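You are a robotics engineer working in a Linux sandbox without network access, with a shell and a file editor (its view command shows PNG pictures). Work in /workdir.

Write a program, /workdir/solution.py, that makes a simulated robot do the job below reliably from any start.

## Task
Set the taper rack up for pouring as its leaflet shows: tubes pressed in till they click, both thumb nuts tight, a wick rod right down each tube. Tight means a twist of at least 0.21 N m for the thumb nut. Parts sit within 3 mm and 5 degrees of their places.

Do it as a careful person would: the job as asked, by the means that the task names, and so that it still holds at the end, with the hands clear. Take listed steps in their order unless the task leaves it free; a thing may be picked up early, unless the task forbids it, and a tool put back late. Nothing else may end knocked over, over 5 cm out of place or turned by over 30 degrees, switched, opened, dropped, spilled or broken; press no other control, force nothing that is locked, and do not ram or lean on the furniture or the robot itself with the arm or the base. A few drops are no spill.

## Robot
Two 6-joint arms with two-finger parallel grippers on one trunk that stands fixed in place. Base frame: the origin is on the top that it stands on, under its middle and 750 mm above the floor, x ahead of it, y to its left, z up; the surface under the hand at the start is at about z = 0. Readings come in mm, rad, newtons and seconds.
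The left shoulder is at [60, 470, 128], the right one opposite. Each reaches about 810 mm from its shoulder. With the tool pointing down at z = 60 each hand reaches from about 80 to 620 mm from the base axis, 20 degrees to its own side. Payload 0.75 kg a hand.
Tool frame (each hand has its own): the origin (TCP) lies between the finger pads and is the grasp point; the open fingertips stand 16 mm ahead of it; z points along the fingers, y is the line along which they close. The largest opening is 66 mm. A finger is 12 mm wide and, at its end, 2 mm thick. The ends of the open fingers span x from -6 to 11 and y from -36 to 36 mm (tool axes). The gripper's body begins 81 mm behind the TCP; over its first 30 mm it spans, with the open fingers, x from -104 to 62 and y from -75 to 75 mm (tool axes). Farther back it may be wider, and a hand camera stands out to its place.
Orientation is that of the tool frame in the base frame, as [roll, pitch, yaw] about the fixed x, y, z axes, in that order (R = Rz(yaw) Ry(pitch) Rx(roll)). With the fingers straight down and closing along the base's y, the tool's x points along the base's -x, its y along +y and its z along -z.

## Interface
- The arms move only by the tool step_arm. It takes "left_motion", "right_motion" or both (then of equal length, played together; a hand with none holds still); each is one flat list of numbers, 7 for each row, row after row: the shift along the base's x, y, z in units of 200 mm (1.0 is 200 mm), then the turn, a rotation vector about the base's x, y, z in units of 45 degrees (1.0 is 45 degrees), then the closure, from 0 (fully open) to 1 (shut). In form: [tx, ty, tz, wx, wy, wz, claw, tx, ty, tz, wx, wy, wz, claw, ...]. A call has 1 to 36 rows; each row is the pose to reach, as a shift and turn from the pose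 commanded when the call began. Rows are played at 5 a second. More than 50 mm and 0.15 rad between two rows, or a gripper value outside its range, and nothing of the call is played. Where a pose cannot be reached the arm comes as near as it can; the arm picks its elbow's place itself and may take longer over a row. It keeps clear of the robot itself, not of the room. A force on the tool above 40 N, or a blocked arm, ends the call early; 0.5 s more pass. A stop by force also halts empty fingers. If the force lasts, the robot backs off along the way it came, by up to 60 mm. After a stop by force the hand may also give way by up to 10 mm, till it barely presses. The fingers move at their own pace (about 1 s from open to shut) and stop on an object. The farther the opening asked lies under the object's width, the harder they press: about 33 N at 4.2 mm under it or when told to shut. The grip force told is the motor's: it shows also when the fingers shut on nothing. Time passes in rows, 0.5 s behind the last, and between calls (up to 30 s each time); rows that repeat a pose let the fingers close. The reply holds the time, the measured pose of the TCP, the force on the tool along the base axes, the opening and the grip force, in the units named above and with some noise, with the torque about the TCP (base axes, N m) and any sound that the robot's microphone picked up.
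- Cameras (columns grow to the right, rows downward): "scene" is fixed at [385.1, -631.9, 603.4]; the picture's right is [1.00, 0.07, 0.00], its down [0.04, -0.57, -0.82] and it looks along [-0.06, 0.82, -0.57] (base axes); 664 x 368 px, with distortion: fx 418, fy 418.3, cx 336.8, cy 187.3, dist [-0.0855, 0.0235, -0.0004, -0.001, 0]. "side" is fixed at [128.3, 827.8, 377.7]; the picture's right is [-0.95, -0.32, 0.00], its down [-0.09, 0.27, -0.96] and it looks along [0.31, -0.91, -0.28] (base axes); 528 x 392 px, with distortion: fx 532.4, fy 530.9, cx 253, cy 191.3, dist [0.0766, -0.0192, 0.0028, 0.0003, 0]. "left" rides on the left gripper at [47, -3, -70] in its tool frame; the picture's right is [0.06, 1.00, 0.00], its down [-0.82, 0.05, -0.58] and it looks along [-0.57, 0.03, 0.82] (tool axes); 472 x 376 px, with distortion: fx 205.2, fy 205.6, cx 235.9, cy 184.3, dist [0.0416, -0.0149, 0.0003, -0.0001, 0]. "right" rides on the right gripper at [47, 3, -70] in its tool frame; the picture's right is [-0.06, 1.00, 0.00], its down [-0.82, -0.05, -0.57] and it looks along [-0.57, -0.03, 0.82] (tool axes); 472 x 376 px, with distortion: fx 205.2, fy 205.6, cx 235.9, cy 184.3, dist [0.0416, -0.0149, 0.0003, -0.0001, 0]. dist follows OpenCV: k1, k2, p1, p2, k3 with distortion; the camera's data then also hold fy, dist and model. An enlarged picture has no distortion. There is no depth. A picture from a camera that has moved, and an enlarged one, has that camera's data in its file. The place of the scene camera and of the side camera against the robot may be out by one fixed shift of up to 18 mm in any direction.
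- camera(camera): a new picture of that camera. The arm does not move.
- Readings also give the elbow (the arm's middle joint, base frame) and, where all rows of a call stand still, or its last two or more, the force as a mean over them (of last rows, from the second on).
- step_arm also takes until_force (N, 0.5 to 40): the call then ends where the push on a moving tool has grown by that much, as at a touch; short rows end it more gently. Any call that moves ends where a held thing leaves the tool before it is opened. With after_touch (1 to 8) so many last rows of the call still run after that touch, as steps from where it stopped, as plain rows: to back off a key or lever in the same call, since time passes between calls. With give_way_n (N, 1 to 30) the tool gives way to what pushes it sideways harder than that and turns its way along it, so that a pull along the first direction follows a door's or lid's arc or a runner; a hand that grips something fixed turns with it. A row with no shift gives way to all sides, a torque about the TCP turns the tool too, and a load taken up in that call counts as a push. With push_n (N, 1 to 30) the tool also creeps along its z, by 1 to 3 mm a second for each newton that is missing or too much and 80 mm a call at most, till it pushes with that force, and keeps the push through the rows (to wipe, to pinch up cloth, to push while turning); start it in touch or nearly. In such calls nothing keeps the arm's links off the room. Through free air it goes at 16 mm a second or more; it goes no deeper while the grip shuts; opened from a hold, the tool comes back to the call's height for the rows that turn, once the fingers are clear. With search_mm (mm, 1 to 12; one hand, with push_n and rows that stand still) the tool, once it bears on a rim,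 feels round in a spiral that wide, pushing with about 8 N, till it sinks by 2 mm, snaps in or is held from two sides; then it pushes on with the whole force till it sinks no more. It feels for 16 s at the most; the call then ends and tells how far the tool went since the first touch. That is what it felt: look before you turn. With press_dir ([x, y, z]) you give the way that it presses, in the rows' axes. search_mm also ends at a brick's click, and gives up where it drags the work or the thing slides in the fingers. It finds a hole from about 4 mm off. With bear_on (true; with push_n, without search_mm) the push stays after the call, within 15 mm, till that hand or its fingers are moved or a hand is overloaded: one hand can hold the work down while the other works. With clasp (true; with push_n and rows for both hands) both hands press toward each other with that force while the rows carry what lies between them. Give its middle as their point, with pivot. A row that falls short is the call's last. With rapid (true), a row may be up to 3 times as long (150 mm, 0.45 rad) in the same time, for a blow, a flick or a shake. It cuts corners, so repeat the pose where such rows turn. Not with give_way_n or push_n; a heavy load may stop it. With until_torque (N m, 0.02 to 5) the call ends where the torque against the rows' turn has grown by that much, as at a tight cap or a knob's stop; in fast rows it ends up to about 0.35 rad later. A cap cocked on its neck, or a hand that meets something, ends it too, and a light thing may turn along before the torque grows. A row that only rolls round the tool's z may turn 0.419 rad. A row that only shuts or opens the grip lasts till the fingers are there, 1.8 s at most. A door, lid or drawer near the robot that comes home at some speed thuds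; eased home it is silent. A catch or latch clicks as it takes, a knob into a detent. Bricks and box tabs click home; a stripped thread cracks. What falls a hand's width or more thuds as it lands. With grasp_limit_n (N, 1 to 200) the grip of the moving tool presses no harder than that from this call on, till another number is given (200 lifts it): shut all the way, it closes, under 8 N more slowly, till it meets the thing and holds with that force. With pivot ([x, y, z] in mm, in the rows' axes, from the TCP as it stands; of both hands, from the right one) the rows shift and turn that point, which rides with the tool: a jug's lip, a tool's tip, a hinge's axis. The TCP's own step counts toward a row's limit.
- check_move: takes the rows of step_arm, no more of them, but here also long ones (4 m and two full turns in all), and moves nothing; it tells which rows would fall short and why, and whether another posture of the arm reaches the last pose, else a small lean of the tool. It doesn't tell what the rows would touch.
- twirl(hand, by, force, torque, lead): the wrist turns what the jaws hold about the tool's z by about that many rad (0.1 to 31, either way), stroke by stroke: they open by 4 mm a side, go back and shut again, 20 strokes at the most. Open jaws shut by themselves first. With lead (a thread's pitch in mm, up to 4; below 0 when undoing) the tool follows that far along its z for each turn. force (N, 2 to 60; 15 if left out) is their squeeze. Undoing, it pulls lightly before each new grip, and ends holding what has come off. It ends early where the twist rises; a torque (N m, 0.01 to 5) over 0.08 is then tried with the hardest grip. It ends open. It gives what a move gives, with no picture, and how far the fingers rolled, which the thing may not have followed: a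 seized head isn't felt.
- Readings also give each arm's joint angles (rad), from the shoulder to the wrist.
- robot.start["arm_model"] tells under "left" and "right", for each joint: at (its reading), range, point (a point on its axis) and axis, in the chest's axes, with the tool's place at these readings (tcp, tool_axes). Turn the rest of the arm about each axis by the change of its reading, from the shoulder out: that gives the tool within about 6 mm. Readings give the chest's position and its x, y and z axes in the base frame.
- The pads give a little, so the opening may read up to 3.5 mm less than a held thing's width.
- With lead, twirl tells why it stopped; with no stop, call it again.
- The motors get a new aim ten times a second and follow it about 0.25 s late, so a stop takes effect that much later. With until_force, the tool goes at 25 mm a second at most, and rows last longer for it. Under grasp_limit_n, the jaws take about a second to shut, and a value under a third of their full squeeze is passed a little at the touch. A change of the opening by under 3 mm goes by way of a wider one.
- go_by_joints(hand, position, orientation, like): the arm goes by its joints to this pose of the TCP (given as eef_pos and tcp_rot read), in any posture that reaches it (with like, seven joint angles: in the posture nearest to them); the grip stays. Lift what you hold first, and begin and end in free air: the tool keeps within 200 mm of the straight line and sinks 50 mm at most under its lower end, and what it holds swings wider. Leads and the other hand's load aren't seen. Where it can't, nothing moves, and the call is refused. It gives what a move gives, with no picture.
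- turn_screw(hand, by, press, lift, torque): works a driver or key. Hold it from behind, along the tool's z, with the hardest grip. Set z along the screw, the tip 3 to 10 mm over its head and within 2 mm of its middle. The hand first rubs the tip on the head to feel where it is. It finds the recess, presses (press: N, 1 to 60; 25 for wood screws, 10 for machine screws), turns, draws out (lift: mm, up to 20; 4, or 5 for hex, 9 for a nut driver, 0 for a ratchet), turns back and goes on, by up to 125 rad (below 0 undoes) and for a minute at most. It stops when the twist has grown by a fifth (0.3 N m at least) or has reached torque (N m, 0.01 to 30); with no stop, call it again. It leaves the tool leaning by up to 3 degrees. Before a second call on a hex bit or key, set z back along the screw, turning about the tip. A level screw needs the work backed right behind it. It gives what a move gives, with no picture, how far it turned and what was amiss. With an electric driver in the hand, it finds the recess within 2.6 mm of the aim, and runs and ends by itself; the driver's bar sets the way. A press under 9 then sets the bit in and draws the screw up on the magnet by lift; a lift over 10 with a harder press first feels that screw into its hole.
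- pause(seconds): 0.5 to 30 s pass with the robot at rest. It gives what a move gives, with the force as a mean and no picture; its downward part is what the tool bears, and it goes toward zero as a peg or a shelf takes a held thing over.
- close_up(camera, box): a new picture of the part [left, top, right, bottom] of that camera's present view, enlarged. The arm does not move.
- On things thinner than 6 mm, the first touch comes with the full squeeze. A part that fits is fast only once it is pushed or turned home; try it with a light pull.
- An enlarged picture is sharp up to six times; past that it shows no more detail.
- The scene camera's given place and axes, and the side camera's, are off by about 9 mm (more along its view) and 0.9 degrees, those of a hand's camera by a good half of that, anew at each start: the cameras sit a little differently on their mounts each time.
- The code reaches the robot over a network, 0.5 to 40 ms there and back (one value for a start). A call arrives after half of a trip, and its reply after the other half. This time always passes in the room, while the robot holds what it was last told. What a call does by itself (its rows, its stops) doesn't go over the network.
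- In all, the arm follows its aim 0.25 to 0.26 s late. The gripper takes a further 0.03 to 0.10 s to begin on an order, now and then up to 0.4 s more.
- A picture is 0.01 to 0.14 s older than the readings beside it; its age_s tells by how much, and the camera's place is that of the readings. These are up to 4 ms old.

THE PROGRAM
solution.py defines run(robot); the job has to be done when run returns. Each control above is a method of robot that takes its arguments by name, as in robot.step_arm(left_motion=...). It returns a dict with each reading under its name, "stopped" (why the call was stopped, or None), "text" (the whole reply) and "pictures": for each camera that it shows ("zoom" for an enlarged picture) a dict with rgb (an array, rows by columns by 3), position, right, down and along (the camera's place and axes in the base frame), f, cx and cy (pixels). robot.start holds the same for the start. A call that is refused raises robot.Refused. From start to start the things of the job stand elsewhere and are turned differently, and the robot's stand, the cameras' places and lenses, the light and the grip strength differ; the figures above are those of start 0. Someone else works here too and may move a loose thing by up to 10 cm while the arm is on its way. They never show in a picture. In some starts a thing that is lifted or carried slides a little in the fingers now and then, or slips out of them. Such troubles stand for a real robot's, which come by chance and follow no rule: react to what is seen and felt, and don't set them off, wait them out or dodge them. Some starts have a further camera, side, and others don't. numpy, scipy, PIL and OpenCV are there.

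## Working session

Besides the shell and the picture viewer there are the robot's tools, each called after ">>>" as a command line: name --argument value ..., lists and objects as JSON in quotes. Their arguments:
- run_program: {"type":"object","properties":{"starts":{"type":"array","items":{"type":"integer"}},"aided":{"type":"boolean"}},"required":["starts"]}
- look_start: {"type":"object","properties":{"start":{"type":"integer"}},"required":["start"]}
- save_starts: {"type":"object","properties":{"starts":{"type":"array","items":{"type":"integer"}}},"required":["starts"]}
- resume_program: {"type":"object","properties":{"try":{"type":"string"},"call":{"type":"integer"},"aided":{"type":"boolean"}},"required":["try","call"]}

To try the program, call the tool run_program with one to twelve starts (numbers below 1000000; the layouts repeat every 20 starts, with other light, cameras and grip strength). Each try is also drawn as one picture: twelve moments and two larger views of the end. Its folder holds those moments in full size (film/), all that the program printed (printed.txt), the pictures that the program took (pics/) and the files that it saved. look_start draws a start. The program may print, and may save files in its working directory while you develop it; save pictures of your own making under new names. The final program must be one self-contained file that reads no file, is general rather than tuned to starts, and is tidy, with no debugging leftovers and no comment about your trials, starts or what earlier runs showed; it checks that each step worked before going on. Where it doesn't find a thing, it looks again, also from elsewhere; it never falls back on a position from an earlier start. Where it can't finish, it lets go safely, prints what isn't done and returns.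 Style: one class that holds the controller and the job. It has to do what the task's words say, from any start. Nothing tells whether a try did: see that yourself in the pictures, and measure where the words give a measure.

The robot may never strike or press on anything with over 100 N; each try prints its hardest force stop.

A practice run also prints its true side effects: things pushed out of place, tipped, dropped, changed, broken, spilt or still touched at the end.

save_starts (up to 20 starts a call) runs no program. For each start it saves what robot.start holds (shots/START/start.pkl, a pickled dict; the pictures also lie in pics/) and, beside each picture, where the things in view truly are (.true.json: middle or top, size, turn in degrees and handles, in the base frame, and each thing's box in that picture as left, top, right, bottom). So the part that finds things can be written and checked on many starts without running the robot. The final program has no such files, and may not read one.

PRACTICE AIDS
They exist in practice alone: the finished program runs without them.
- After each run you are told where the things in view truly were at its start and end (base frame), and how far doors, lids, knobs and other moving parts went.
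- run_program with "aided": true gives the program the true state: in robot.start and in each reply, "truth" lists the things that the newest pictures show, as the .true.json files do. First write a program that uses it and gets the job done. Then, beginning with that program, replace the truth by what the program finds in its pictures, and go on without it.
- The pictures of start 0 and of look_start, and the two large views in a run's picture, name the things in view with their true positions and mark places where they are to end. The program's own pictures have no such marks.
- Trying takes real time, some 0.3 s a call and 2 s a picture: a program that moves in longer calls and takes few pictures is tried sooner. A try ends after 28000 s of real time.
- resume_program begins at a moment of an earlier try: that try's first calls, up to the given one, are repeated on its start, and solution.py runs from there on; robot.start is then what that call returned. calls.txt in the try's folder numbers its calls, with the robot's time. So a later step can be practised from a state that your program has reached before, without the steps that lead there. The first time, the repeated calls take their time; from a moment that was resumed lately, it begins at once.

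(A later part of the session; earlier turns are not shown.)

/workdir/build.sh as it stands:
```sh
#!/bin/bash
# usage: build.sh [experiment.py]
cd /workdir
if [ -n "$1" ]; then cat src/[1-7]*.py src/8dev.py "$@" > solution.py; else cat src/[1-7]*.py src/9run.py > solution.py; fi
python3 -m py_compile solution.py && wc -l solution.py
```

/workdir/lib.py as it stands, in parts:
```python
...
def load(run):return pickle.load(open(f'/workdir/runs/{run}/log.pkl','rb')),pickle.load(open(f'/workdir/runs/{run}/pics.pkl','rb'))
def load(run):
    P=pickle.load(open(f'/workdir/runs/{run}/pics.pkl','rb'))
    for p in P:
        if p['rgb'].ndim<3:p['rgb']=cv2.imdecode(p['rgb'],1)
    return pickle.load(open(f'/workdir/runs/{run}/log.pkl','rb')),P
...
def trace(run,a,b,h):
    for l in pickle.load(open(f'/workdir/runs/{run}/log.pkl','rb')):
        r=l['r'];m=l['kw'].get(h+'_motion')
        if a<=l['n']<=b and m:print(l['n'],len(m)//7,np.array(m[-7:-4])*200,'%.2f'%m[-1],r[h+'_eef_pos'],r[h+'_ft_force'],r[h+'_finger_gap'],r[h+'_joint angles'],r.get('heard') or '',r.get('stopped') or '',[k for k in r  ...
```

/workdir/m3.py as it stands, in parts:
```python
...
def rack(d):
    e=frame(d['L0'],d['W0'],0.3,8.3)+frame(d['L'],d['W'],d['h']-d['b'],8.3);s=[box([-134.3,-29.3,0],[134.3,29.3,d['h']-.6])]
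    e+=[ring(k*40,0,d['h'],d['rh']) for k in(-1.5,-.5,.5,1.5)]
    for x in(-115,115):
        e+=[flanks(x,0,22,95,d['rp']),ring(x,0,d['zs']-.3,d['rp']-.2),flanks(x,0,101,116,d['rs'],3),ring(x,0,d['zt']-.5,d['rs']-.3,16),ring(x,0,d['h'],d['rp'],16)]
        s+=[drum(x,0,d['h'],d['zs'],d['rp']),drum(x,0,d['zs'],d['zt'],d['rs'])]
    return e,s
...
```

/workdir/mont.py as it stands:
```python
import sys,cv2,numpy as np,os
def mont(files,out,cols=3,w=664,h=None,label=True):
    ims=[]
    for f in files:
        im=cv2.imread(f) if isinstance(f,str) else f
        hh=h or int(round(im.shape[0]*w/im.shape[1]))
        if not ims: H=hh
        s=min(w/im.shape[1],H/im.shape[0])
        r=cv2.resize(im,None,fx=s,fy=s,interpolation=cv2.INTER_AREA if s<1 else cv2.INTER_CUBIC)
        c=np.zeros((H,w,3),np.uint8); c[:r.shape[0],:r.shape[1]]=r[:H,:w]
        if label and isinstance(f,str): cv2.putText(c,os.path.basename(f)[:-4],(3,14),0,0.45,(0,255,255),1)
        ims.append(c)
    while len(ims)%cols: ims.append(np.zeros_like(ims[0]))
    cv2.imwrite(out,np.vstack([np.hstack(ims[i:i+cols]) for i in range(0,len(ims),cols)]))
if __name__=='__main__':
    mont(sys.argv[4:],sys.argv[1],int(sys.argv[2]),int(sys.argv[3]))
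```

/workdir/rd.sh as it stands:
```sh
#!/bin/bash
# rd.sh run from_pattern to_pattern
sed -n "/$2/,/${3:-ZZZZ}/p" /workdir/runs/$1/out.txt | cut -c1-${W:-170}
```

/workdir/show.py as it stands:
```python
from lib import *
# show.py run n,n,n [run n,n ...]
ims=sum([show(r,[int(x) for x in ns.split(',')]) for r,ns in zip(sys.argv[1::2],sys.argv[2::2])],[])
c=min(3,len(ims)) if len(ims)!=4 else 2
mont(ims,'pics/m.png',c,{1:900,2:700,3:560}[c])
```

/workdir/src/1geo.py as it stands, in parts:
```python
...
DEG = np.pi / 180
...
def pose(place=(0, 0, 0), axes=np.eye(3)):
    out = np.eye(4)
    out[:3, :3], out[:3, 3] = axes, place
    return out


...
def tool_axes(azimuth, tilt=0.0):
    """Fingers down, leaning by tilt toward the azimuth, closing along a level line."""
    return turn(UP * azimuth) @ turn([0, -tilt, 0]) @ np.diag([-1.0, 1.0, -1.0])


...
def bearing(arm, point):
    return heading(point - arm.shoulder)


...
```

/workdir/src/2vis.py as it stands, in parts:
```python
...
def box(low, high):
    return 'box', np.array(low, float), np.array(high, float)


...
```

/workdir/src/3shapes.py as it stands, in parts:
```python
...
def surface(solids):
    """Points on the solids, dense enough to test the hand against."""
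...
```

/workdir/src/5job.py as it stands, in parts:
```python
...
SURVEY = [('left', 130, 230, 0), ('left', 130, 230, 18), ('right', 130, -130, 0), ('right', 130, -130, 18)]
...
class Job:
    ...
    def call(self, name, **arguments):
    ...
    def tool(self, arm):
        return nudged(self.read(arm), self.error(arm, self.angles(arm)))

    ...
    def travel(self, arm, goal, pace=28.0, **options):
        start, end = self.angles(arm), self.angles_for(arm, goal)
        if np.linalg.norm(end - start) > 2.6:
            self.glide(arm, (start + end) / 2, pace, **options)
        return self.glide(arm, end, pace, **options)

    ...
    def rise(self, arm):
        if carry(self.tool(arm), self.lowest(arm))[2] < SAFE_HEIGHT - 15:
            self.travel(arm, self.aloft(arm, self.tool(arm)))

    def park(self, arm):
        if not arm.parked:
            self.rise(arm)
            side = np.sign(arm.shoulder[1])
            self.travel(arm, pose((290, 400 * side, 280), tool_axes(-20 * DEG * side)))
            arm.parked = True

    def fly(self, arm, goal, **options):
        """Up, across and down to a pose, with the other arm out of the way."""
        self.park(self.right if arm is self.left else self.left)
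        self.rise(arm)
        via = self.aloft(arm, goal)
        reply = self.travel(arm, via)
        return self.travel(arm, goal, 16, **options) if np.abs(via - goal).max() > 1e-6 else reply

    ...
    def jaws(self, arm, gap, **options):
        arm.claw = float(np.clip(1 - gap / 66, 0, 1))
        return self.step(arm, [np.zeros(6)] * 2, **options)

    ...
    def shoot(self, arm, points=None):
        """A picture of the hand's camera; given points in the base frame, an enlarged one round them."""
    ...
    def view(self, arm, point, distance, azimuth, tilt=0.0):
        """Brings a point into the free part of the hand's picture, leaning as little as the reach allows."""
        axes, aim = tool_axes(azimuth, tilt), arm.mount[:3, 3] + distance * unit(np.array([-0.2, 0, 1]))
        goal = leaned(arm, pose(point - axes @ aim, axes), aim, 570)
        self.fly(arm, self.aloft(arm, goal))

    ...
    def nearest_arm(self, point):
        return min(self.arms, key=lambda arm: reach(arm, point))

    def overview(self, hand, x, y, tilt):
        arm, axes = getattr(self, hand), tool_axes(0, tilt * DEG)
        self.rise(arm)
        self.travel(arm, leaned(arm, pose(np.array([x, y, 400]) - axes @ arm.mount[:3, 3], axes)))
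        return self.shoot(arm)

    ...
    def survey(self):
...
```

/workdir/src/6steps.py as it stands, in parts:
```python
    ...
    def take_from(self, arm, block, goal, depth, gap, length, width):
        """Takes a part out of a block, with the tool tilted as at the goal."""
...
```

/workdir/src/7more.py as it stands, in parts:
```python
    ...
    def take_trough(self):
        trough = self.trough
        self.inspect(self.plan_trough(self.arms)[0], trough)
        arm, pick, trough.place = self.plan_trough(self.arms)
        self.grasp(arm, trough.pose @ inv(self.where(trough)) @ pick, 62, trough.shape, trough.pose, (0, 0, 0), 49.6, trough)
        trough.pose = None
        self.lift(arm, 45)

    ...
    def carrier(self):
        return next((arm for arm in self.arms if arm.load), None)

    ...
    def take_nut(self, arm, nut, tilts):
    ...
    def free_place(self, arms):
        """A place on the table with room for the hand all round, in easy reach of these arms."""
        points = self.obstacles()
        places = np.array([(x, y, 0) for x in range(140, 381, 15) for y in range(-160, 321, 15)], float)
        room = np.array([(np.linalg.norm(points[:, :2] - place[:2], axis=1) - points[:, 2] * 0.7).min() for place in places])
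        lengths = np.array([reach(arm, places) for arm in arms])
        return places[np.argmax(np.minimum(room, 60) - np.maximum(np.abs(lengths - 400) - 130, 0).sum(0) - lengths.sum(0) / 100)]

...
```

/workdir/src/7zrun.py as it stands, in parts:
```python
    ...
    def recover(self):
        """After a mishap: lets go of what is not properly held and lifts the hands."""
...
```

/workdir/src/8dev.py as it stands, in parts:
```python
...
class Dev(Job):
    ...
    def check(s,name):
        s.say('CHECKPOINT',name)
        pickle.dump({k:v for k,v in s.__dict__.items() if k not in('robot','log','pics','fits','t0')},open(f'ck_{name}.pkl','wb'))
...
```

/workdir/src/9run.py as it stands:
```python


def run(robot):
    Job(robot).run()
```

```bash
cd /workdir; W=150 ./rd.sh 018_start35 'set_trough' 'set_nut' | grep -v "CHECK\|press_tubes" | head -32; echo;  W=150 ./rd.sh 018_start35 'set_rod' | grep -v "CHECK\|press_tubes\|stroke" | sed -n '28,62p'; echo; W=150 ./rd.sh 018_start32 'set_rod' | sed -n '3,20p'
```

```text
#157 t288 ===== set_trough ()
#161 t292 locate left trough True 0.89 [156.43 239.51  86.06] moved [ 0.07  0.06 -0.01  0.26  0.01  0.35]
#165 t300   spot 0.10 [ 0.02 -0.11 -0.07  1.14  4.07  0.38]
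set_trough: the part is no longer where it was seen
#170 t308 locate left trough False 0.03 [156.43 239.51  86.06] moved [ 0.09 -0.01  0.27  0.45  3.76 -0.05]
#174 t316 locate left trough True 0.86 [ 77.99 233.38  89.9 ] moved [ 0.03 -0.04 -0.11 17.41 -1.9   0.24]
#177 t318 locate left trough True 0.87 [ 77.87 233.56  89.81] moved [ 0.03  0.   -0.11  0.07  0.24  0.22]
#181 t326   spot 0.80 [-0.26  0.09  0.09  1.36 -0.77 -0.45]
#182 t329   settle 1 [-0.76  0.08  0.09] stretch 266 tilt 0
#184 t332   grasp miss [ 0.38 -0.13  0.33  0.45  1.68 -0.63] held [-0.44  0.04 16.81]
#185 t334   lift 45 [ 0.32 -0.09  0.14  0.29  0.81 43.28] gap 49.9 grip 33.2 F [-0.9 -0.1 -5.9]
#189 t341 locate left rack True 0.89 [386.18 175.6   94.81] moved [-0.06  0.12  0.12 -0.68 -1.72  0.42]
#189 t341   load 0.71 [-0.09 10.27  0.24 -0.14  0.03  0.38] tip [-0.57  0.01 16.43]
#195 t356   settle 4 [-0.37 -0.34 -0.94  0.27 -0.28 -0.51] stretch 514 tilt 11
#196 t359   sink (18, 6) [ -0.25   1.63 -17.12] F [-0.1 -0.1  0.3] latched 4
#198 t362   lift 45 [ 0.15 -0.2   0.33  0.8   0.37 46.36] gap 61.8 grip 0.0 F [ 0.9 -0.1 -1.1]
#199 t362   spot 0.86 [ 0.95 -0.21 -0.31 -0.19  0.82 -0.12]
trough height 0.2914386097763052
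#199 t362 ===== set_nut (115,)

#396 t720 locate left rack True 0.76 [384.08 175.89  95.32] moved [-0.19 -0.08  0.02  0.34 -0.68  0.5 ]
#397 t720   load 0.72 [-0.68 -0.63  0.   -0.63  0.77  0.71] tip [ 59.87   3.37 100.21]
#401 t728   settle 2 [ 0.17  0.1  -0.1 ] stretch 429 tilt 30
#402 t733   tip [  0.    -0.32 -70.58]
#404 t736   lift 45 [ 0.29 -0.45  0.1   0.26  3.11 49.23] gap 26.5 grip 0.2 F [ 1.2  0.4 -2.3]
#405 t736   spot 0.83 [-0.54  0.26  0.    1.14  1.03  2.24]
rod height 2.2395994577460385
#405 t736 ===== set_rod (-20,)
#408 t739 locate left rod block True 0.88 [388.18 -59.6   14.94] moved [-0.09 -0.    0.03  0.13 -0.27 -0.66]
#408 t739   spot 0.48 [ 1.6   3.05  0.    5.28 -2.79  0.19]
#408 t739   spot 0.42 [-1.1   1.21  0.    2.1   1.93 -0.06]
#408 t739   spot 0.15 [-0.05 -0.71 -0.   -1.39 -0.01 -0.03]
#408 t739   spot 0.78 [ 1.63 -0.72 -0.   -1.5  -3.03  0.21]
#412 t744   spot 0.72 [-0.31 -0.09  0.   -0.42  2.9   1.28]
#417 t756   settle 5 [-0.47 -0.69  1.64] stretch 561 tilt 40
#419 t759   grasp miss [ 0.31 -0.04  0.21 -0.09  3.16 -0.  ] held [-6.65 -0.15 -7.94]
#420 t761   lift 45 [-0.37 -0.27  0.14  0.67 -0.26 52.64] gap 10.4 grip 32.9 F [-0.1 -0.3 -1.4]
#424 t766 locate left rack True 0.75 [383.62 176.47  95.49] moved [-0.1  -0.28  0.08  1.85 -0.08 -0.44]
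#425 t766   load 0.79 [-0.02  0.64  0.    0.38 -0.73 -0.67] tip [75.6   0.78 88.39]
#429 t775   settle 2 [-0.61 -0.39 -1.27] stretch 412 tilt 41
#430 t779   tip [ -2.05   1.86 -68.52]
#432 t782   lift 45 [-0.12 -0.44 -0.06 -1.05  1.1  48.66] gap 26.5 grip 0.0 F [ 0.8 -1.  -3.2]
#433 t782   spot 0.45 [-0.13 -0.29 -0.    0.94  0.82  1.86]
rod height None
#433 t782 ===== set_rod (-60,)
Traceback (most recent call last):
  File "solution.py", line 1494, in run
    try: res=experiment(s) or res
             ~~~~~~~~~~^^^
  File "solution.py", line 1498, in experiment
    s.run()
    ~~~~~^^
  File "solution.py", line 1415, in run
    self.persist(self.set_rod, x)
    ~~~~~~~~~~~~^^^^^^^^^^^^^^^^^

#358 t661 locate right rod block True 0.93 [ 436.69 -125.42   77.72] moved [-0.04  0.03  0.02  0.86 -0.    0.39]
#358 t661   spot 0.77 [-0.84 -0.48 -0.   -1.08  1.42 -0.03]
#358 t661   spot 0.87 [-1.52  1.05 -0.    1.94  2.61  0.11]
#358 t661   spot 0.76 [ 0.34  1.48  0.    2.81 -0.86  0.08]
#358 t661   spot 0.78 [-0.69 -0.33  0.   -0.71  1.06 -0.06]
#361 t667   spot 0.63 [-0.25 -0.41 -0.   -0.23  0.12  0.5 ]
#363 t672   settle 2 [ 0.11  0.61 -0.89] stretch 368 tilt 50
#365 t676   grasp miss [-0.08 -0.15  0.23 -1.03 -0.44 -0.77] held [-8.38  0.23 -5.98]
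#366 t678   lift 45 [ 0.25 -0.03 -0.23  0.36  0.65 50.1 ] gap 8.0 grip 30.6 F [ 0.  -0.6 -1.5]
#370 t682 locate right rack True 0.77 [365.91  72.26  96.7 ] moved [ 0.17  0.06 -0.15 -1.52  0.67 -1.21]
#371 t682   load 0.72 [ 0.14 -0.66 -0.    0.19  0.15  0.88] tip [85.71 -1.34 76.48]
#375 t691   settle 2 [-1.09 -0.03  0.02] stretch 567 tilt 50
#376 t695   tip [ -2.66  -2.01 -67.22]
#378 t699   lift 45 [ 0.49 -0.32  0.36 -0.62  1.34 53.38] gap 26.2 grip 0.0 F [ 0.6  1.8 -2. ]
#379 t699   spot 0.50 [ 0.45 -1.03 -0.   -0.89  0.59  1.05]
rod height None
#379 t699 ===== press_tubes ()
#379 t699 ===== set_rod (20,)
```

```bash
cd /workdir; export OMP_NUM_THREADS=1 OPENBLAS_NUM_THREADS=1; W=150 ./rd.sh 018_start33 'swing' 'set_tube (-60' | grep -v "spot\|locate" | head -50; python3 -c "
from lib import *
trace('018_start30',197,203,'left')
L,P=load('018_start30')
for l in L:
    if l['n'] in(200,201):print(l['r']['text'][:600])
" | cut -c1-600
```

```text
#32 t52 ===== swing_rack ()
#40 t64   settle 1 [0.58 0.72 1.03] stretch 536 tilt 10
#42 t68   grasp miss [-0.07  0.18  0.32 -0.56 -0.7  -0.34] held [ 90.27 -78.85  30.67]
#46 t79   lift 45 [-0.26 -0.39  0.17  2.59  3.09 54.17] gap 60.3 grip 0.2 F [ 1.1 -0.3 -2.4]
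#50 t83 ===== set_tube (60,)
#59 t96   settle 2 [0.63 0.69 0.52] stretch 405 tilt 0
#61 t100   grasp miss [ 0.1   0.52 -0.22 -1.39 -1.52  0.12] held [ -0.21  -0.11 -15.41]
#62 t102   lift 45 [-0.01 -0.14  0.46 -0.05  0.74 46.72] gap 20.4 grip 33.1 F [ 0.5 -0.3 -2.7]
#67 t111   load 0.83 [-0.69  0.25 -0.    0.17  0.57 -0.15] tip [-0.3   0.82 80.73]
#68 t114   settle 1 [-0.38 -0.07  0.32] stretch 523 tilt 1
#69 t118    step_arm STOP stopped in row 16 (left hand): until_force HEARD snap
#69 t118   sink (26, 9) [  0.33  -0.71 -15.75] F [ 1.3 -1.3 -0.5] latched 1
#71 t121   lift 45 [-0.54 -0.45  0.33  1.65 -1.19 50.42] gap 30.2 grip 0.0 F [-0.2 -0.3 -2.3]
#71 t121 ===== set_tube (20,)
#80 t132   settle 1 [ 0.7  -0.27 -0.97] stretch 395 tilt 0
#82 t135   grasp miss [-0.04  0.43  0.16 -0.84 -0.88  0.56] held [  0.21  -0.11 -14.77]
#83 t137   lift 45 [ 0.24  0.04  0.06 -0.64  1.92 44.58] gap 20.8 grip 32.7 F [ 0.1  0.4 -3.2]
#88 t147   load 0.84 [-0.29 -0.04 -0.   -0.06  0.08 -0.04] tip [ 0.    0.65 81.27]
#93 t159   settle 5 [0.49 0.16 0.38] stretch 502 tilt 0
#94 t162    step_arm STOP stopped in row 14 (left hand): until_force HEARD snap
#94 t162   sink (26, 9) [ -0.41  -0.18 -15.58] F [ 0.6 -1.3  0.6] latched 2
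#96 t165   lift 45 [-0.59 -0.45  0.18  2.43 -1.79 51.38] gap 29.4 grip 0.0 F [ 1.1 -1.3 -1.4]
#96 t165 ===== set_tube (-20,)
#105 t177   settle 1 [ 0.12 -0.25 -1.58] stretch 453 tilt 0
#107 t180   grasp miss [ 0.01 -0.15 -0.22 -0.7  -0.47 -0.92] held [  0.01   0.   -15.62]
#108 t182   lift 45 [ 0.05  0.19  0.04 -0.49  0.84 46.02] gap 20.5 grip 32.4 F [ 0.1  0.2 -2.6]
#110 t185    step_arm STOP stopped in row 2 (left hand): the held thing left the tool HEARD None
set_tube: the part has left the fingers
#124 t208   settle 2 [ 0.1   0.33 -0.86] stretch 444 tilt 0
#126 t211   grasp miss [ 0.13  0.01 -0.08 -0.95 -0.45 -1.17] held [  0.14  -0.   -16.02]
#127 t213   lift 45 [ 0.02 -0.05  0.04 -0.55 -0.4  45.77] gap 20.7 grip 32.6 F [-0.5  0.4 -2.3]
#132 t223   load 0.84 [-0.3   0.43  0.    0.23  0.05 -0.02] tip [ 0.17 -0.43 79.99]
#137 t235   settle 5 [-0.44 -0.51  0.48] stretch 485 tilt 0
#138 t239    step_arm STOP stopped in row 16 (left hand): until_force HEARD snap
#138 t239   sink (26, 9) [  0.06   0.61 -15.69] F [ 0.6 -0.8 -4.8] latched 3
#140 t242   lift 45 [-0.59 -0.43  0.46  2.48 -1.53 50.7 ] gap 29.7 grip 0.0 F [ 0.  -0.8 -2.1]
#140 t242 ===== set_tube (-60,)
197 8 [1.93 0.49 0.73] 0.36 [210.6, 294.1, 54.9] [-0.2, -0.4, 1.0] 41.8 [0.85, -0.192, 0.0, 2.405, 0.019, 0.979, 0.007]   []
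198 7 [  0.38  -0.05 -34.2 ] 0.36 [211.8, 293.6, 21.1] [0.5, 0.0, 2.1] 41.8 [0.845, -0.098, 0.0, 2.454, 0.023, 0.834, 0.0]   []
199 2 [0. 0. 0.] 1.00 [211.0, 293.5, 20.7] [-1.3, 1.9, 7.4] 27.2 [0.852, -0.098, 0.0, 2.456, 0.017, 0.833, 0.012]   []
200 8 [ 2.71 -3.74 51.77] 1.00 [210.8, 293.4, 65.8] [0.5, -0.1, -2.6] 0.0 [0.852, -0.218, 0.0, 2.386, 0.016, 1.021, 0.01]   []
201 6 [ -0.2   -0.78 114.41] 1.00 [211.6, 292.8, 68.1] [0.5, 1.1, 1.1] 0.0 [0.852, -0.22, 0.0, 2.379, 0.016, 1.03, 0.014]  stopped in row 1 (left hand): the held thing left the tool; the commanded pose is now the measured one []
202 14 [ 153.93 -120.08  120.33] 1.00 [363.5, 172.5, 183.0] [-3.2, 2.7, -0.9] 0.0 [0.766, 0.274, 0.0, 1.358, 0.021, 1.576, 0.983]   []
clock: 362.1
left_eef_pos: [210.8, 293.4, 65.8]
left_tcp_rot: [-3.129, -0.045, 2.309]
left_ft_force: [0.5, -0.1, -2.6]
left_moment: [-0.12, -0.06, 0.04]
left_finger_gap: 0.0
left_gripper_force: 19.4
left_joint angles: [0.852, -0.218, 0.0, 2.386, 0.016, 1.021, 0.01]
left_elbow: [52.7, 474.7, 433.8]
right_eef_pos: [279.3, -409.3, 287.5]
right_tcp_rot: [-3.114, -0.021, -2.737]
right_ft_force: [0.0, -0.7, -0.5]
right_moment: [0.02, -0.05, -0.01]
right_finger_gap: 60.1
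right_gripper_force: 0.0
right_joint angles: [0.297, -0.403, 0.0, 1.773, -0.031, 1.791, -0.117]
right_elbow: [-0.9, -486.2, 429.0]

clock: 362.9
left_eef_pos: [211.6, 292.8, 68.1]
left_tcp_rot: [-3.13, -0.046, 2.311]
left_ft_force: [0.5, 1.1, 1.1]
left_moment: [0.09, 0.13, -0.01]
left_finger_gap: 0.0
left_gripper_force: 20.1
left_joint angles: [0.852, -0.22, 0.0, 2.379, 0.016, 1.03, 0.014]
left_elbow: [54.7, 478.1, 434.5]
right_eef_pos: [279.3, -409.3, 287.5]
right_tcp_rot: [-3.114, -0.021, -2.737]
right_ft_force: [0.1, 0.0, -0.6]
right_moment: [-0.03, -0.04, -0.01]
right_finger_gap: 60.1
right_gripper_force: 0.0
right_joint angles: [0.297, -0.403, 0.0, 1.773, -0.031, 1.791, -0.117]
right_elbow: [-0.9, -486.2, 429.0]
left 
```

View /workdir/runs/018_start33/film.png

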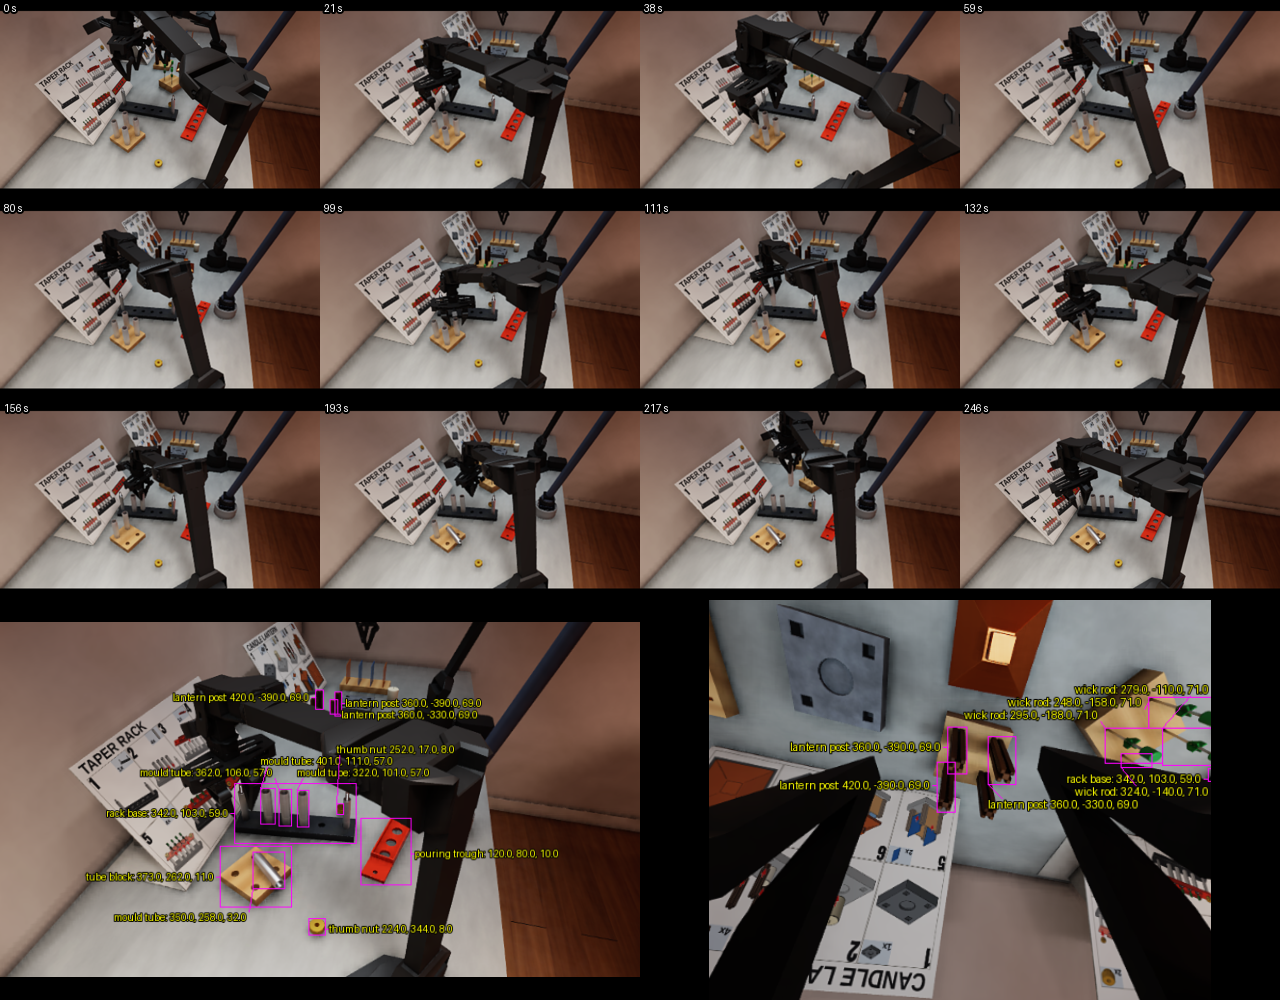

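```bash
cd /workdir; export OMP_NUM_THREADS=1 OPENBLAS_NUM_THREADS=1; python3 -c "
from lib import *
trace('018_start33',107,112,'left')
" | cut -c1-200; grep -h " load " runs/018*/out.txt | awk '{gsub(/[\[\]]/," ");print}' | awk '{a=($5<0?-$5:$5)+($6<0?-$6:$6); b=($8<0?-$8:$8)+($10<0?-$10:$10); if(a>2.5||b>2.5)print}'; python3 show.py 018_start26 152,155,156,165 018_start33 117,118 018_start35 407,408,433
```

```text
107 2 [0. 0. 0.] 1.00 [387.5, 221.9, 92.7] [0.5, 0.4, 5.9] 20.5 [0.623, 0.237, 0.0, 1.723, 0.056, 1.159, -0.562]   []
108 8 [ 0.91 -1.41 59.38] 1.00 [386.4, 222.5, 138.5] [0.1, 0.2, -2.6] 20.5 [0.621, 0.188, 0.0, 1.63, 0.056, 1.304, -0.564]   []
109 5 [ 1.64 -2.05 93.16] 1.00 [388.6, 220.4, 241.4] [-3.8, 2.7, -2.3] 0.0 [0.621, 0.173, 0.0, 1.306, 0.058, 1.646, -0.564]   []
110 12 [ -70.1  -121.39    1.04] 1.00 [389.0, 219.6, 241.5] [0.1, -0.2, 0.3] 0.0 [0.621, 0.176, 0.0, 1.302, 0.059, 1.646, -0.562]  stopped in row 2 (left hand): the held thing left the tool; the comma
111 13 [ -69.94 -121.37 -111.86] 1.00 [316.9, 103.3, 130.1] [-2.4, 2.9, 0.3] 0.0 [0.944, 0.323, 0.0, 1.463, 0.033, 1.344, 0.67]   []
#185 t340   load 0.78  -0.05  1.14 -0.    0.64  0.63  2.02  tip   1.15 -0.77 77.79 
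#176 t318   load 0.59  -0.12  3.48  0.19 -0.45 -0.16 -0.19  tip   4.88 -0.09 17.86 
#186 t341   load 0.59  -0.06  3.22  0.31 -0.2  -0.    0.03  tip   4.68 -0.09 17.9  
#102 t176   load 0.80   -0.24  -0.25  -0.    -0.05   0.09 -21.99  tip    8.65   0.25 101.26 
#129 t233   load 0.81  0.12 0.26 0.   0.72 0.9  2.03  tip   0.86  0.63 78.26 
#420 t760   load 0.68   0.69  1.82  0.    0.6   0.19 -0.17  tip  72.23 -3.3  91.48 
#189 t341   load 0.71  -0.09 10.27  0.24 -0.14  0.03  0.38  tip  -0.57  0.01 16.43 
```

View /workdir/pics/m.png

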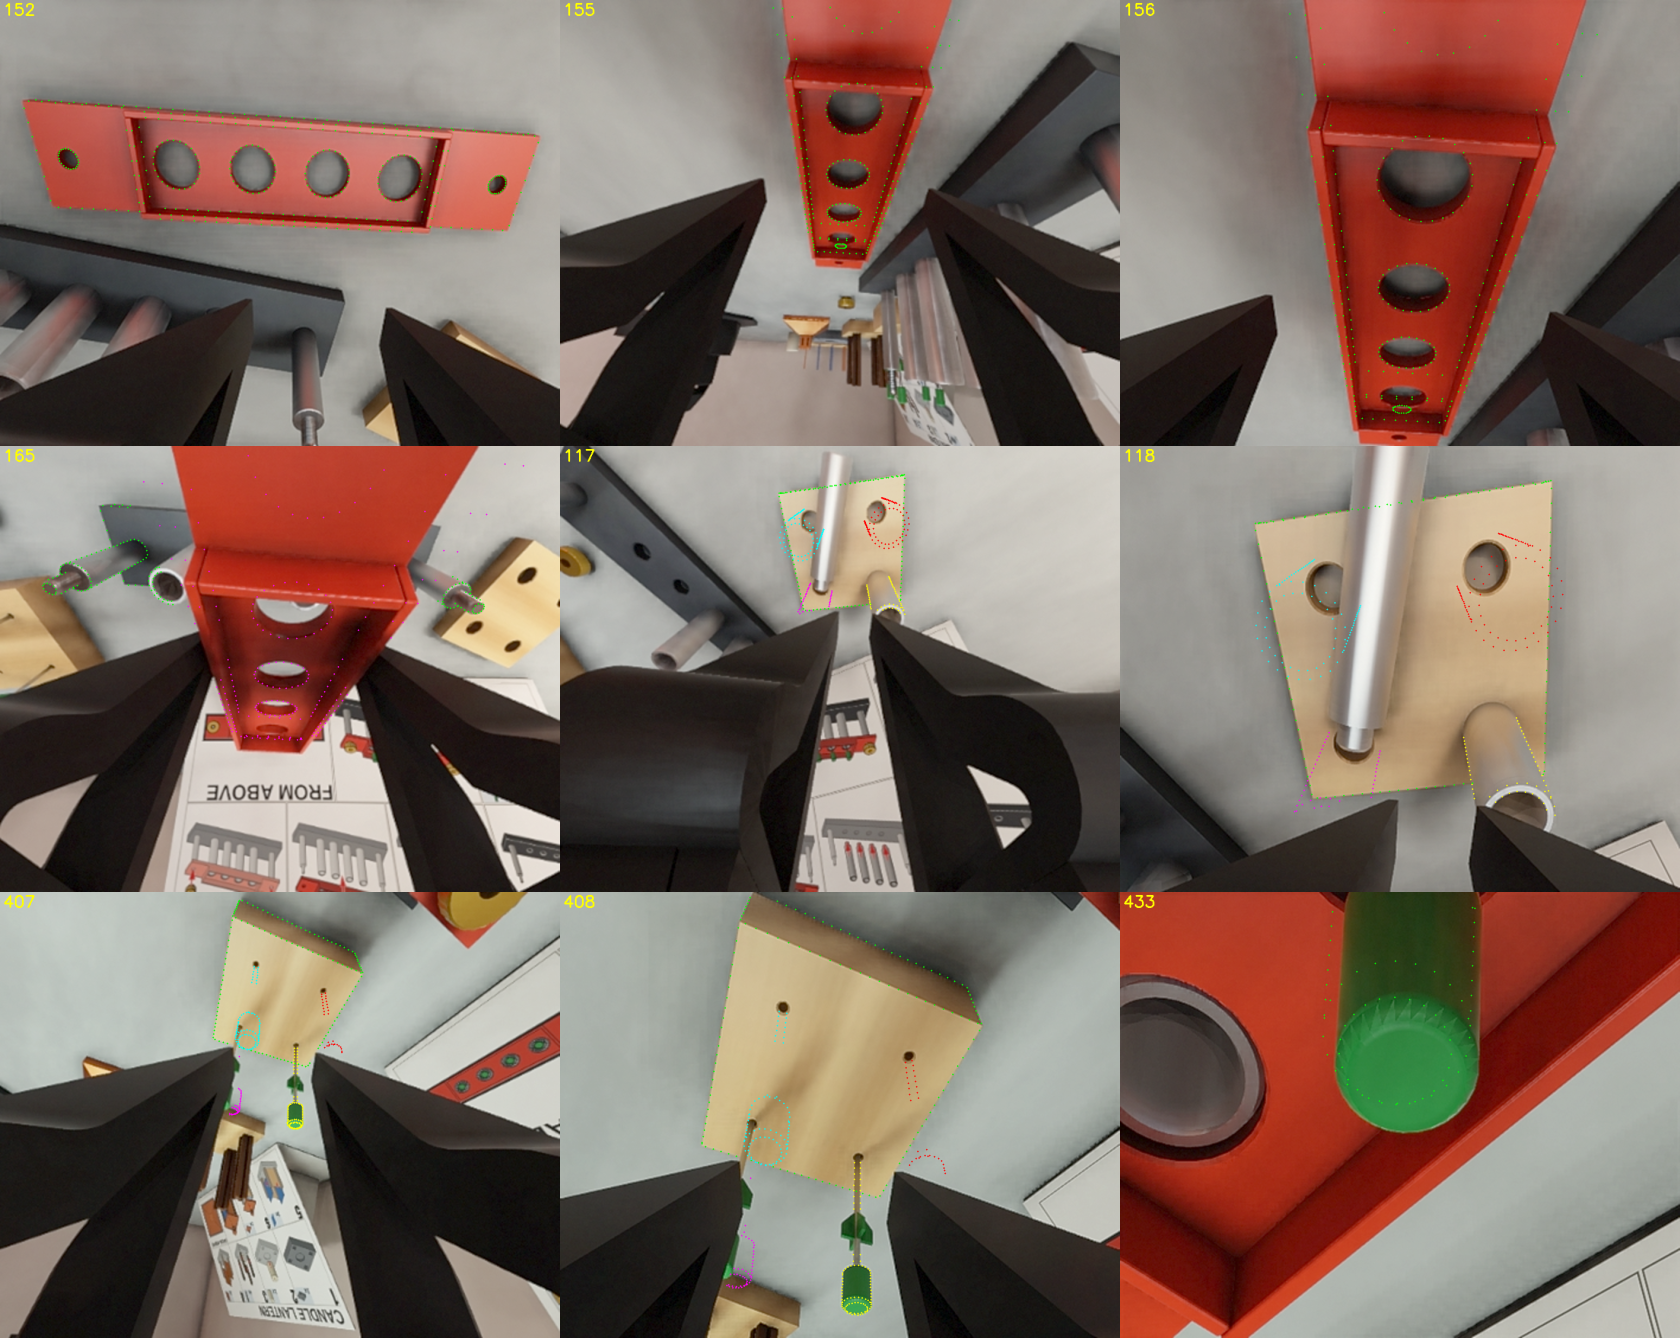

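```bash
cd /workdir; export OMP_NUM_THREADS=1 OPENBLAS_NUM_THREADS=1; cat > x_drop.py <<'E'
def experiment(s):
    s.truths=lambda r:None
    s.survey();L,R=s.left,s.right;rng=np.random.default_rng(int(s.state[s.rack.slot][0]))
    def drop(arm,goal):
        s.travel(arm,goal);s.jaws(arm,50);arm.load=None;s.call('pause',seconds=2.0);arm.claw=0;s.rise(arm)
    for k,(h,dx,dy) in enumerate(((20,0,0),(90,0,0),(110,-90,-50))):
        s.take_from(L,s.tube_block,pose(axes=tool_axes(0,10*DEG)),15,40,96,22)
        drop(L,pose((dx,dy,h))@s.tool(L)) if k<2 else (s.rise(L),drop(L,pose((dx,dy,0))@s.tool(L)))
    for k,(h,dx,dy) in enumerate(((15,0,0),(80,0,0),(110,-90,60))):
        s.take_from(R,s.rod_block,pose(axes=tool_axes(0,35*DEG)),9,26,126,12)
        drop(R,pose((dx,dy,h))@s.tool(R)) if k<2 else (s.rise(R),drop(R,pose((dx,dy,0))@s.tool(R)))
    for k,nut in enumerate(s.nuts):
        try:
            arm=s.nearest_arm(nut.pose[:3,3]);s.take_nut(arm,nut,[30]);s.rise(arm);T=s.tool(arm);p=s.free_place([arm]);az=bearing(arm,p)
            s.fly(arm,pose(p+(0,0,(40,130)[k]),tool_axes(az,(-40,-40)[k]*DEG)));drop(arm,s.tool(arm))
        except RuntimeError as e:print('nut',e);s.recover()
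    try:s.take_trough();arm=s.carrier();s.rise(arm);drop(arm,s.tool(arm))
    except RuntimeError as e:print('trough',e);s.recover()
    seen={}
    for hand,*place in SURVEY:
        s.park(R if hand=='left' else L);s.tag='over';s.overview(hand,*place)
        for t in s.log[-1]['r']['truth']:
            if t['name'] in('mould tube','wick rod','thumb nut','pouring trough'):seen[t['name'],tuple(t['centre'])]=t
    for (name,c),t in seen.items():
        print(name,t['centre'],t['yaw'],t['tilt'],t['foot_top_z'])
        if t['tilt']<5 and name in('mould tube','wick rod') or c[2]<0:continue
        p=np.array(c);arm=s.nearest_arm(p);s.tag=(name,t)
        s.view(arm,p,210,bearing(arm,p));s.shoot(arm);h={'thumb nut':25,'pouring trough':130}.get(name,70);s.shoot(arm,p+surface([box((-h,-h,0),(h,h,0))]))
    s.check('end')
E
./build.sh x_drop.py
```

```text
1525 solution.py
```

>>> run_program --starts '[3,17]' --aided true

```text
start 3: the program ran to its end; ended at 316 s after 204 calls; force stops 0; side effects: none; picture: runs/019_start3/film.png
truly, at the start (base frame, mm): rack base middle [391.0, 61.0, 59.0], turned 92.0 degrees; wick rod middle [420.0, -216.0, 71.0], turned 57.0 degrees; wick rod middle [451.0, -170.0, 71.0], turned 57.0 degrees; wick rod middle [406.0, -138.0, 71.0], turned 57.0 degrees; wick rod middle [374.0, -184.0, 71.0], turned 57.0 degrees; pouring trough middle [194.0, 89.0, 10.0], turned -123.0 degrees; mould tube middle [477.0, 280.0, 59.0], turned 92.0 degrees; mould tube middle [475.0, 336.0, 59.0], turned 92.0 degrees; mould tube middle [419.0, 334.0, 59.0], turned 92.0 degrees; mould tube middle [421.0, 278.0, 59.0], turned 92.0 degrees; thumb nut middle [228.0, 299.0, 8.0], turned -120.0 degrees; thumb nut middle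 [189.0, -72.0, 8.0], turned 116.0 degrees; rod block middle [413.0, -177.0, 20.0], turned -123.0 degrees; tube block middle [448.0, 307.0, 11.0], turned -88.0 degrees; lantern post middle [410.0, -380.0, 69.0], turned -90.0 degrees; taper rack leaflet middle [637.0, 57.0, 133.0], turned -92.0 degrees
truly, at the end (base frame, mm): rack base middle [391.0, 61.0, 59.0], turned 92.0 degrees; wick rod middle [320.0, -180.0, 6.0], turned 152.0 degrees; wick rod middle [451.0, -170.0, 71.0], turned 57.0 degrees; wick rod middle [407.0, -138.0, 71.0], turned 57.0 degrees; wick rod middle [342.0, -110.0, 15.0], turned 133.0 degrees; pouring trough middle [195.0, 85.0, 10.0], turned -122.0 degrees; mould tube middle [477.0, 280.0, 59.0], turned 93.0 degrees; mould tube middle [475.0, 336.0, 59.0], turned 93.0 degrees; mould tube middle [374.0, 320.0, 25.0], turned 115.0 degrees; mould tube middle [339.0, 225.0, 48.0], turned 90.0 degrees; thumb nut middle [250.0, 333.0, 8.0], turned -85.0 degrees; thumb nut middle [282.0, -83.0, 8.0], turned 112.0 degrees; rod block middle [414.0, -177.0, 20.0], turned -123.0 degrees; tube block middle [448.0, 307.0, 11.0], turned -87.0 degrees; lantern post middle [410.0, -380.0, 69.0], turned -90.0 degrees; lantern post middle [470.0, -380.0, 69.0], turned -90.0 degrees
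AttributeError("Can't get local object 'experiment.<locals>.<lambda>'") | wall 472 | latched | 0 | nut the part is no longer where it was seen | wick rod [320.0, -180.0, 6.0] 152.0 90 [-5.0, 17.0] | wick rod [451.0, -170.0, 71.0] 57.0 2 [8.0, 134.0] | wick rod [407.0, -138.0, 71.0] 57.0 2 [8.0, 134.0] | wick rod [342.0, -110.0, 15.0] 133.0 98 [-5.0, 35.0] | pouring trough [195.0, 85.0, 10.0] -122.0 0 [0.0, 20.0] | mould tube [477.0, 280.0, 59.0] 93.0 0 [11.0, 107.0] | mould tube [475.0, 336.0, 59.0] 93.0 0 [11.0, 107.0] | mould tube [374.0, 320.0, 25.0] 115.0 108 [-1.0, 51.0] | mould tube [339.0, 225.0, 48.0] 90.0 0 [0.0, 96.0] | thumb nut [250.0, 333.0, 8.0] -85.0 0 [0.0, 16.0] | thumb nut [282.0, -83.0, 8.0] 112.0 0 [0.0, 16.0]

start 17: the program ran to its end; ended at 326 s after 209 calls; force stops 0; side effects: none; picture: runs/019_start17/film.png
truly, at the start (base frame, mm): rack base middle [393.0, 67.0, 59.0], turned -109.0 degrees; wick rod middle [420.0, -193.0, 71.0], turned 102.0 degrees; wick rod middle [409.0, -138.0, 71.0], turned 102.0 degrees; wick rod middle [355.0, -148.0, 71.0], turned 102.0 degrees; wick rod middle [365.0, -203.0, 71.0], turned 102.0 degrees; pouring trough middle [269.0, 81.0, 10.0], turned -88.0 degrees; mould tube middle [313.0, 276.0, 59.0], turned 64.0 degrees; mould tube middle [338.0, 326.0, 59.0], turned 64.0 degrees; mould tube middle [287.0, 351.0, 59.0], turned 64.0 degrees; mould tube middle [263.0, 301.0, 59.0], turned 64.0 degrees; thumb nut middle [152.0, 143.0, 8.0], turned -48.0 degrees; thumb nut middle [131.0, -63.0, 8.0], turned -75.0 degrees; rod block middle [388.0, -171.0, 20.0], turned -78.0 degrees; tube block middle [300.0, 313.0, 11.0], turned -116.0 degrees; taper rack leaflet middle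 [623.0, -38.0, 133.0], turned -95.0 degrees; lantern post middle [410.0, -380.0, 69.0], turned -90.0 degrees
truly, at the end (base frame, mm): rack base middle [393.0, 67.0, 59.0], turned -109.0 degrees; wick rod middle [325.0, -63.0, 26.0], turned 161.0 degrees; wick rod middle [409.0, -139.0, 71.0], turned 102.0 degrees; wick rod middle [363.0, -125.0, 42.0], turned -2.0 degrees; wick rod middle [359.0, -223.0, 93.0], turned 127.0 degrees; pouring trough middle [255.0, 74.0, 10.0], turned -97.0 degrees; mould tube middle [313.0, 276.0, 59.0], turned 64.0 degrees; mould tube middle [337.0, 327.0, 59.0], turned 64.0 degrees; mould tube middle [224.0, 274.0, 10.0], turned 63.0 degrees; mould tube middle [263.0, 301.0, 59.0], turned 65.0 degrees; thumb nut middle [132.0, 228.0, 8.0], turned -22.0 degrees; thumb nut middle [127.0, -187.0, 8.0], turned -134.0 degrees; tube block middle [300.0, 314.0, 11.0], turned -116.0 degrees; rod block middle [387.0, -171.0, 20.0], turned -78.0 degrees; lantern roof middle [295.0, -420.0, 32.0], turned -85.0 degrees; lantern post middle [410.0, -380.0, 69.0], turned -90.0 degrees
AttributeError("Can't get local object 'experiment.<locals>.<lambda>'") | wall 480 | latched | 0 | wick rod [325.0, -63.0, 26.0] 161.0 90 [15.0, 37.0] | wick rod [409.0, -139.0, 71.0] 102.0 1 [8.0, 134.0] | wick rod [363.0, -125.0, 42.0] -2.0 127 [-4.0, 88.0] | wick rod [359.0, -223.0, 93.0] 127.0 20 [30.0, 156.0] | pouring trough [255.0, 74.0, 10.0] -97.0 0 [0.0, 20.0] | mould tube [313.0, 276.0, 59.0] 64.0 0 [11.0, 107.0] | mould tube [337.0, 327.0, 59.0] 64.0 0 [11.0, 107.0] | mould tube [224.0, 274.0, 10.0] 63.0 90 [-3.0, 24.0] | mould tube [263.0, 301.0, 59.0] 65.0 0 [11.0, 107.0] | thumb nut [132.0, 228.0, 8.0] -22.0 0 [0.0, 16.0] | thumb nut [127.0, -187.0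, 8.0] -134.0 0 [0.0, 16.0]
```

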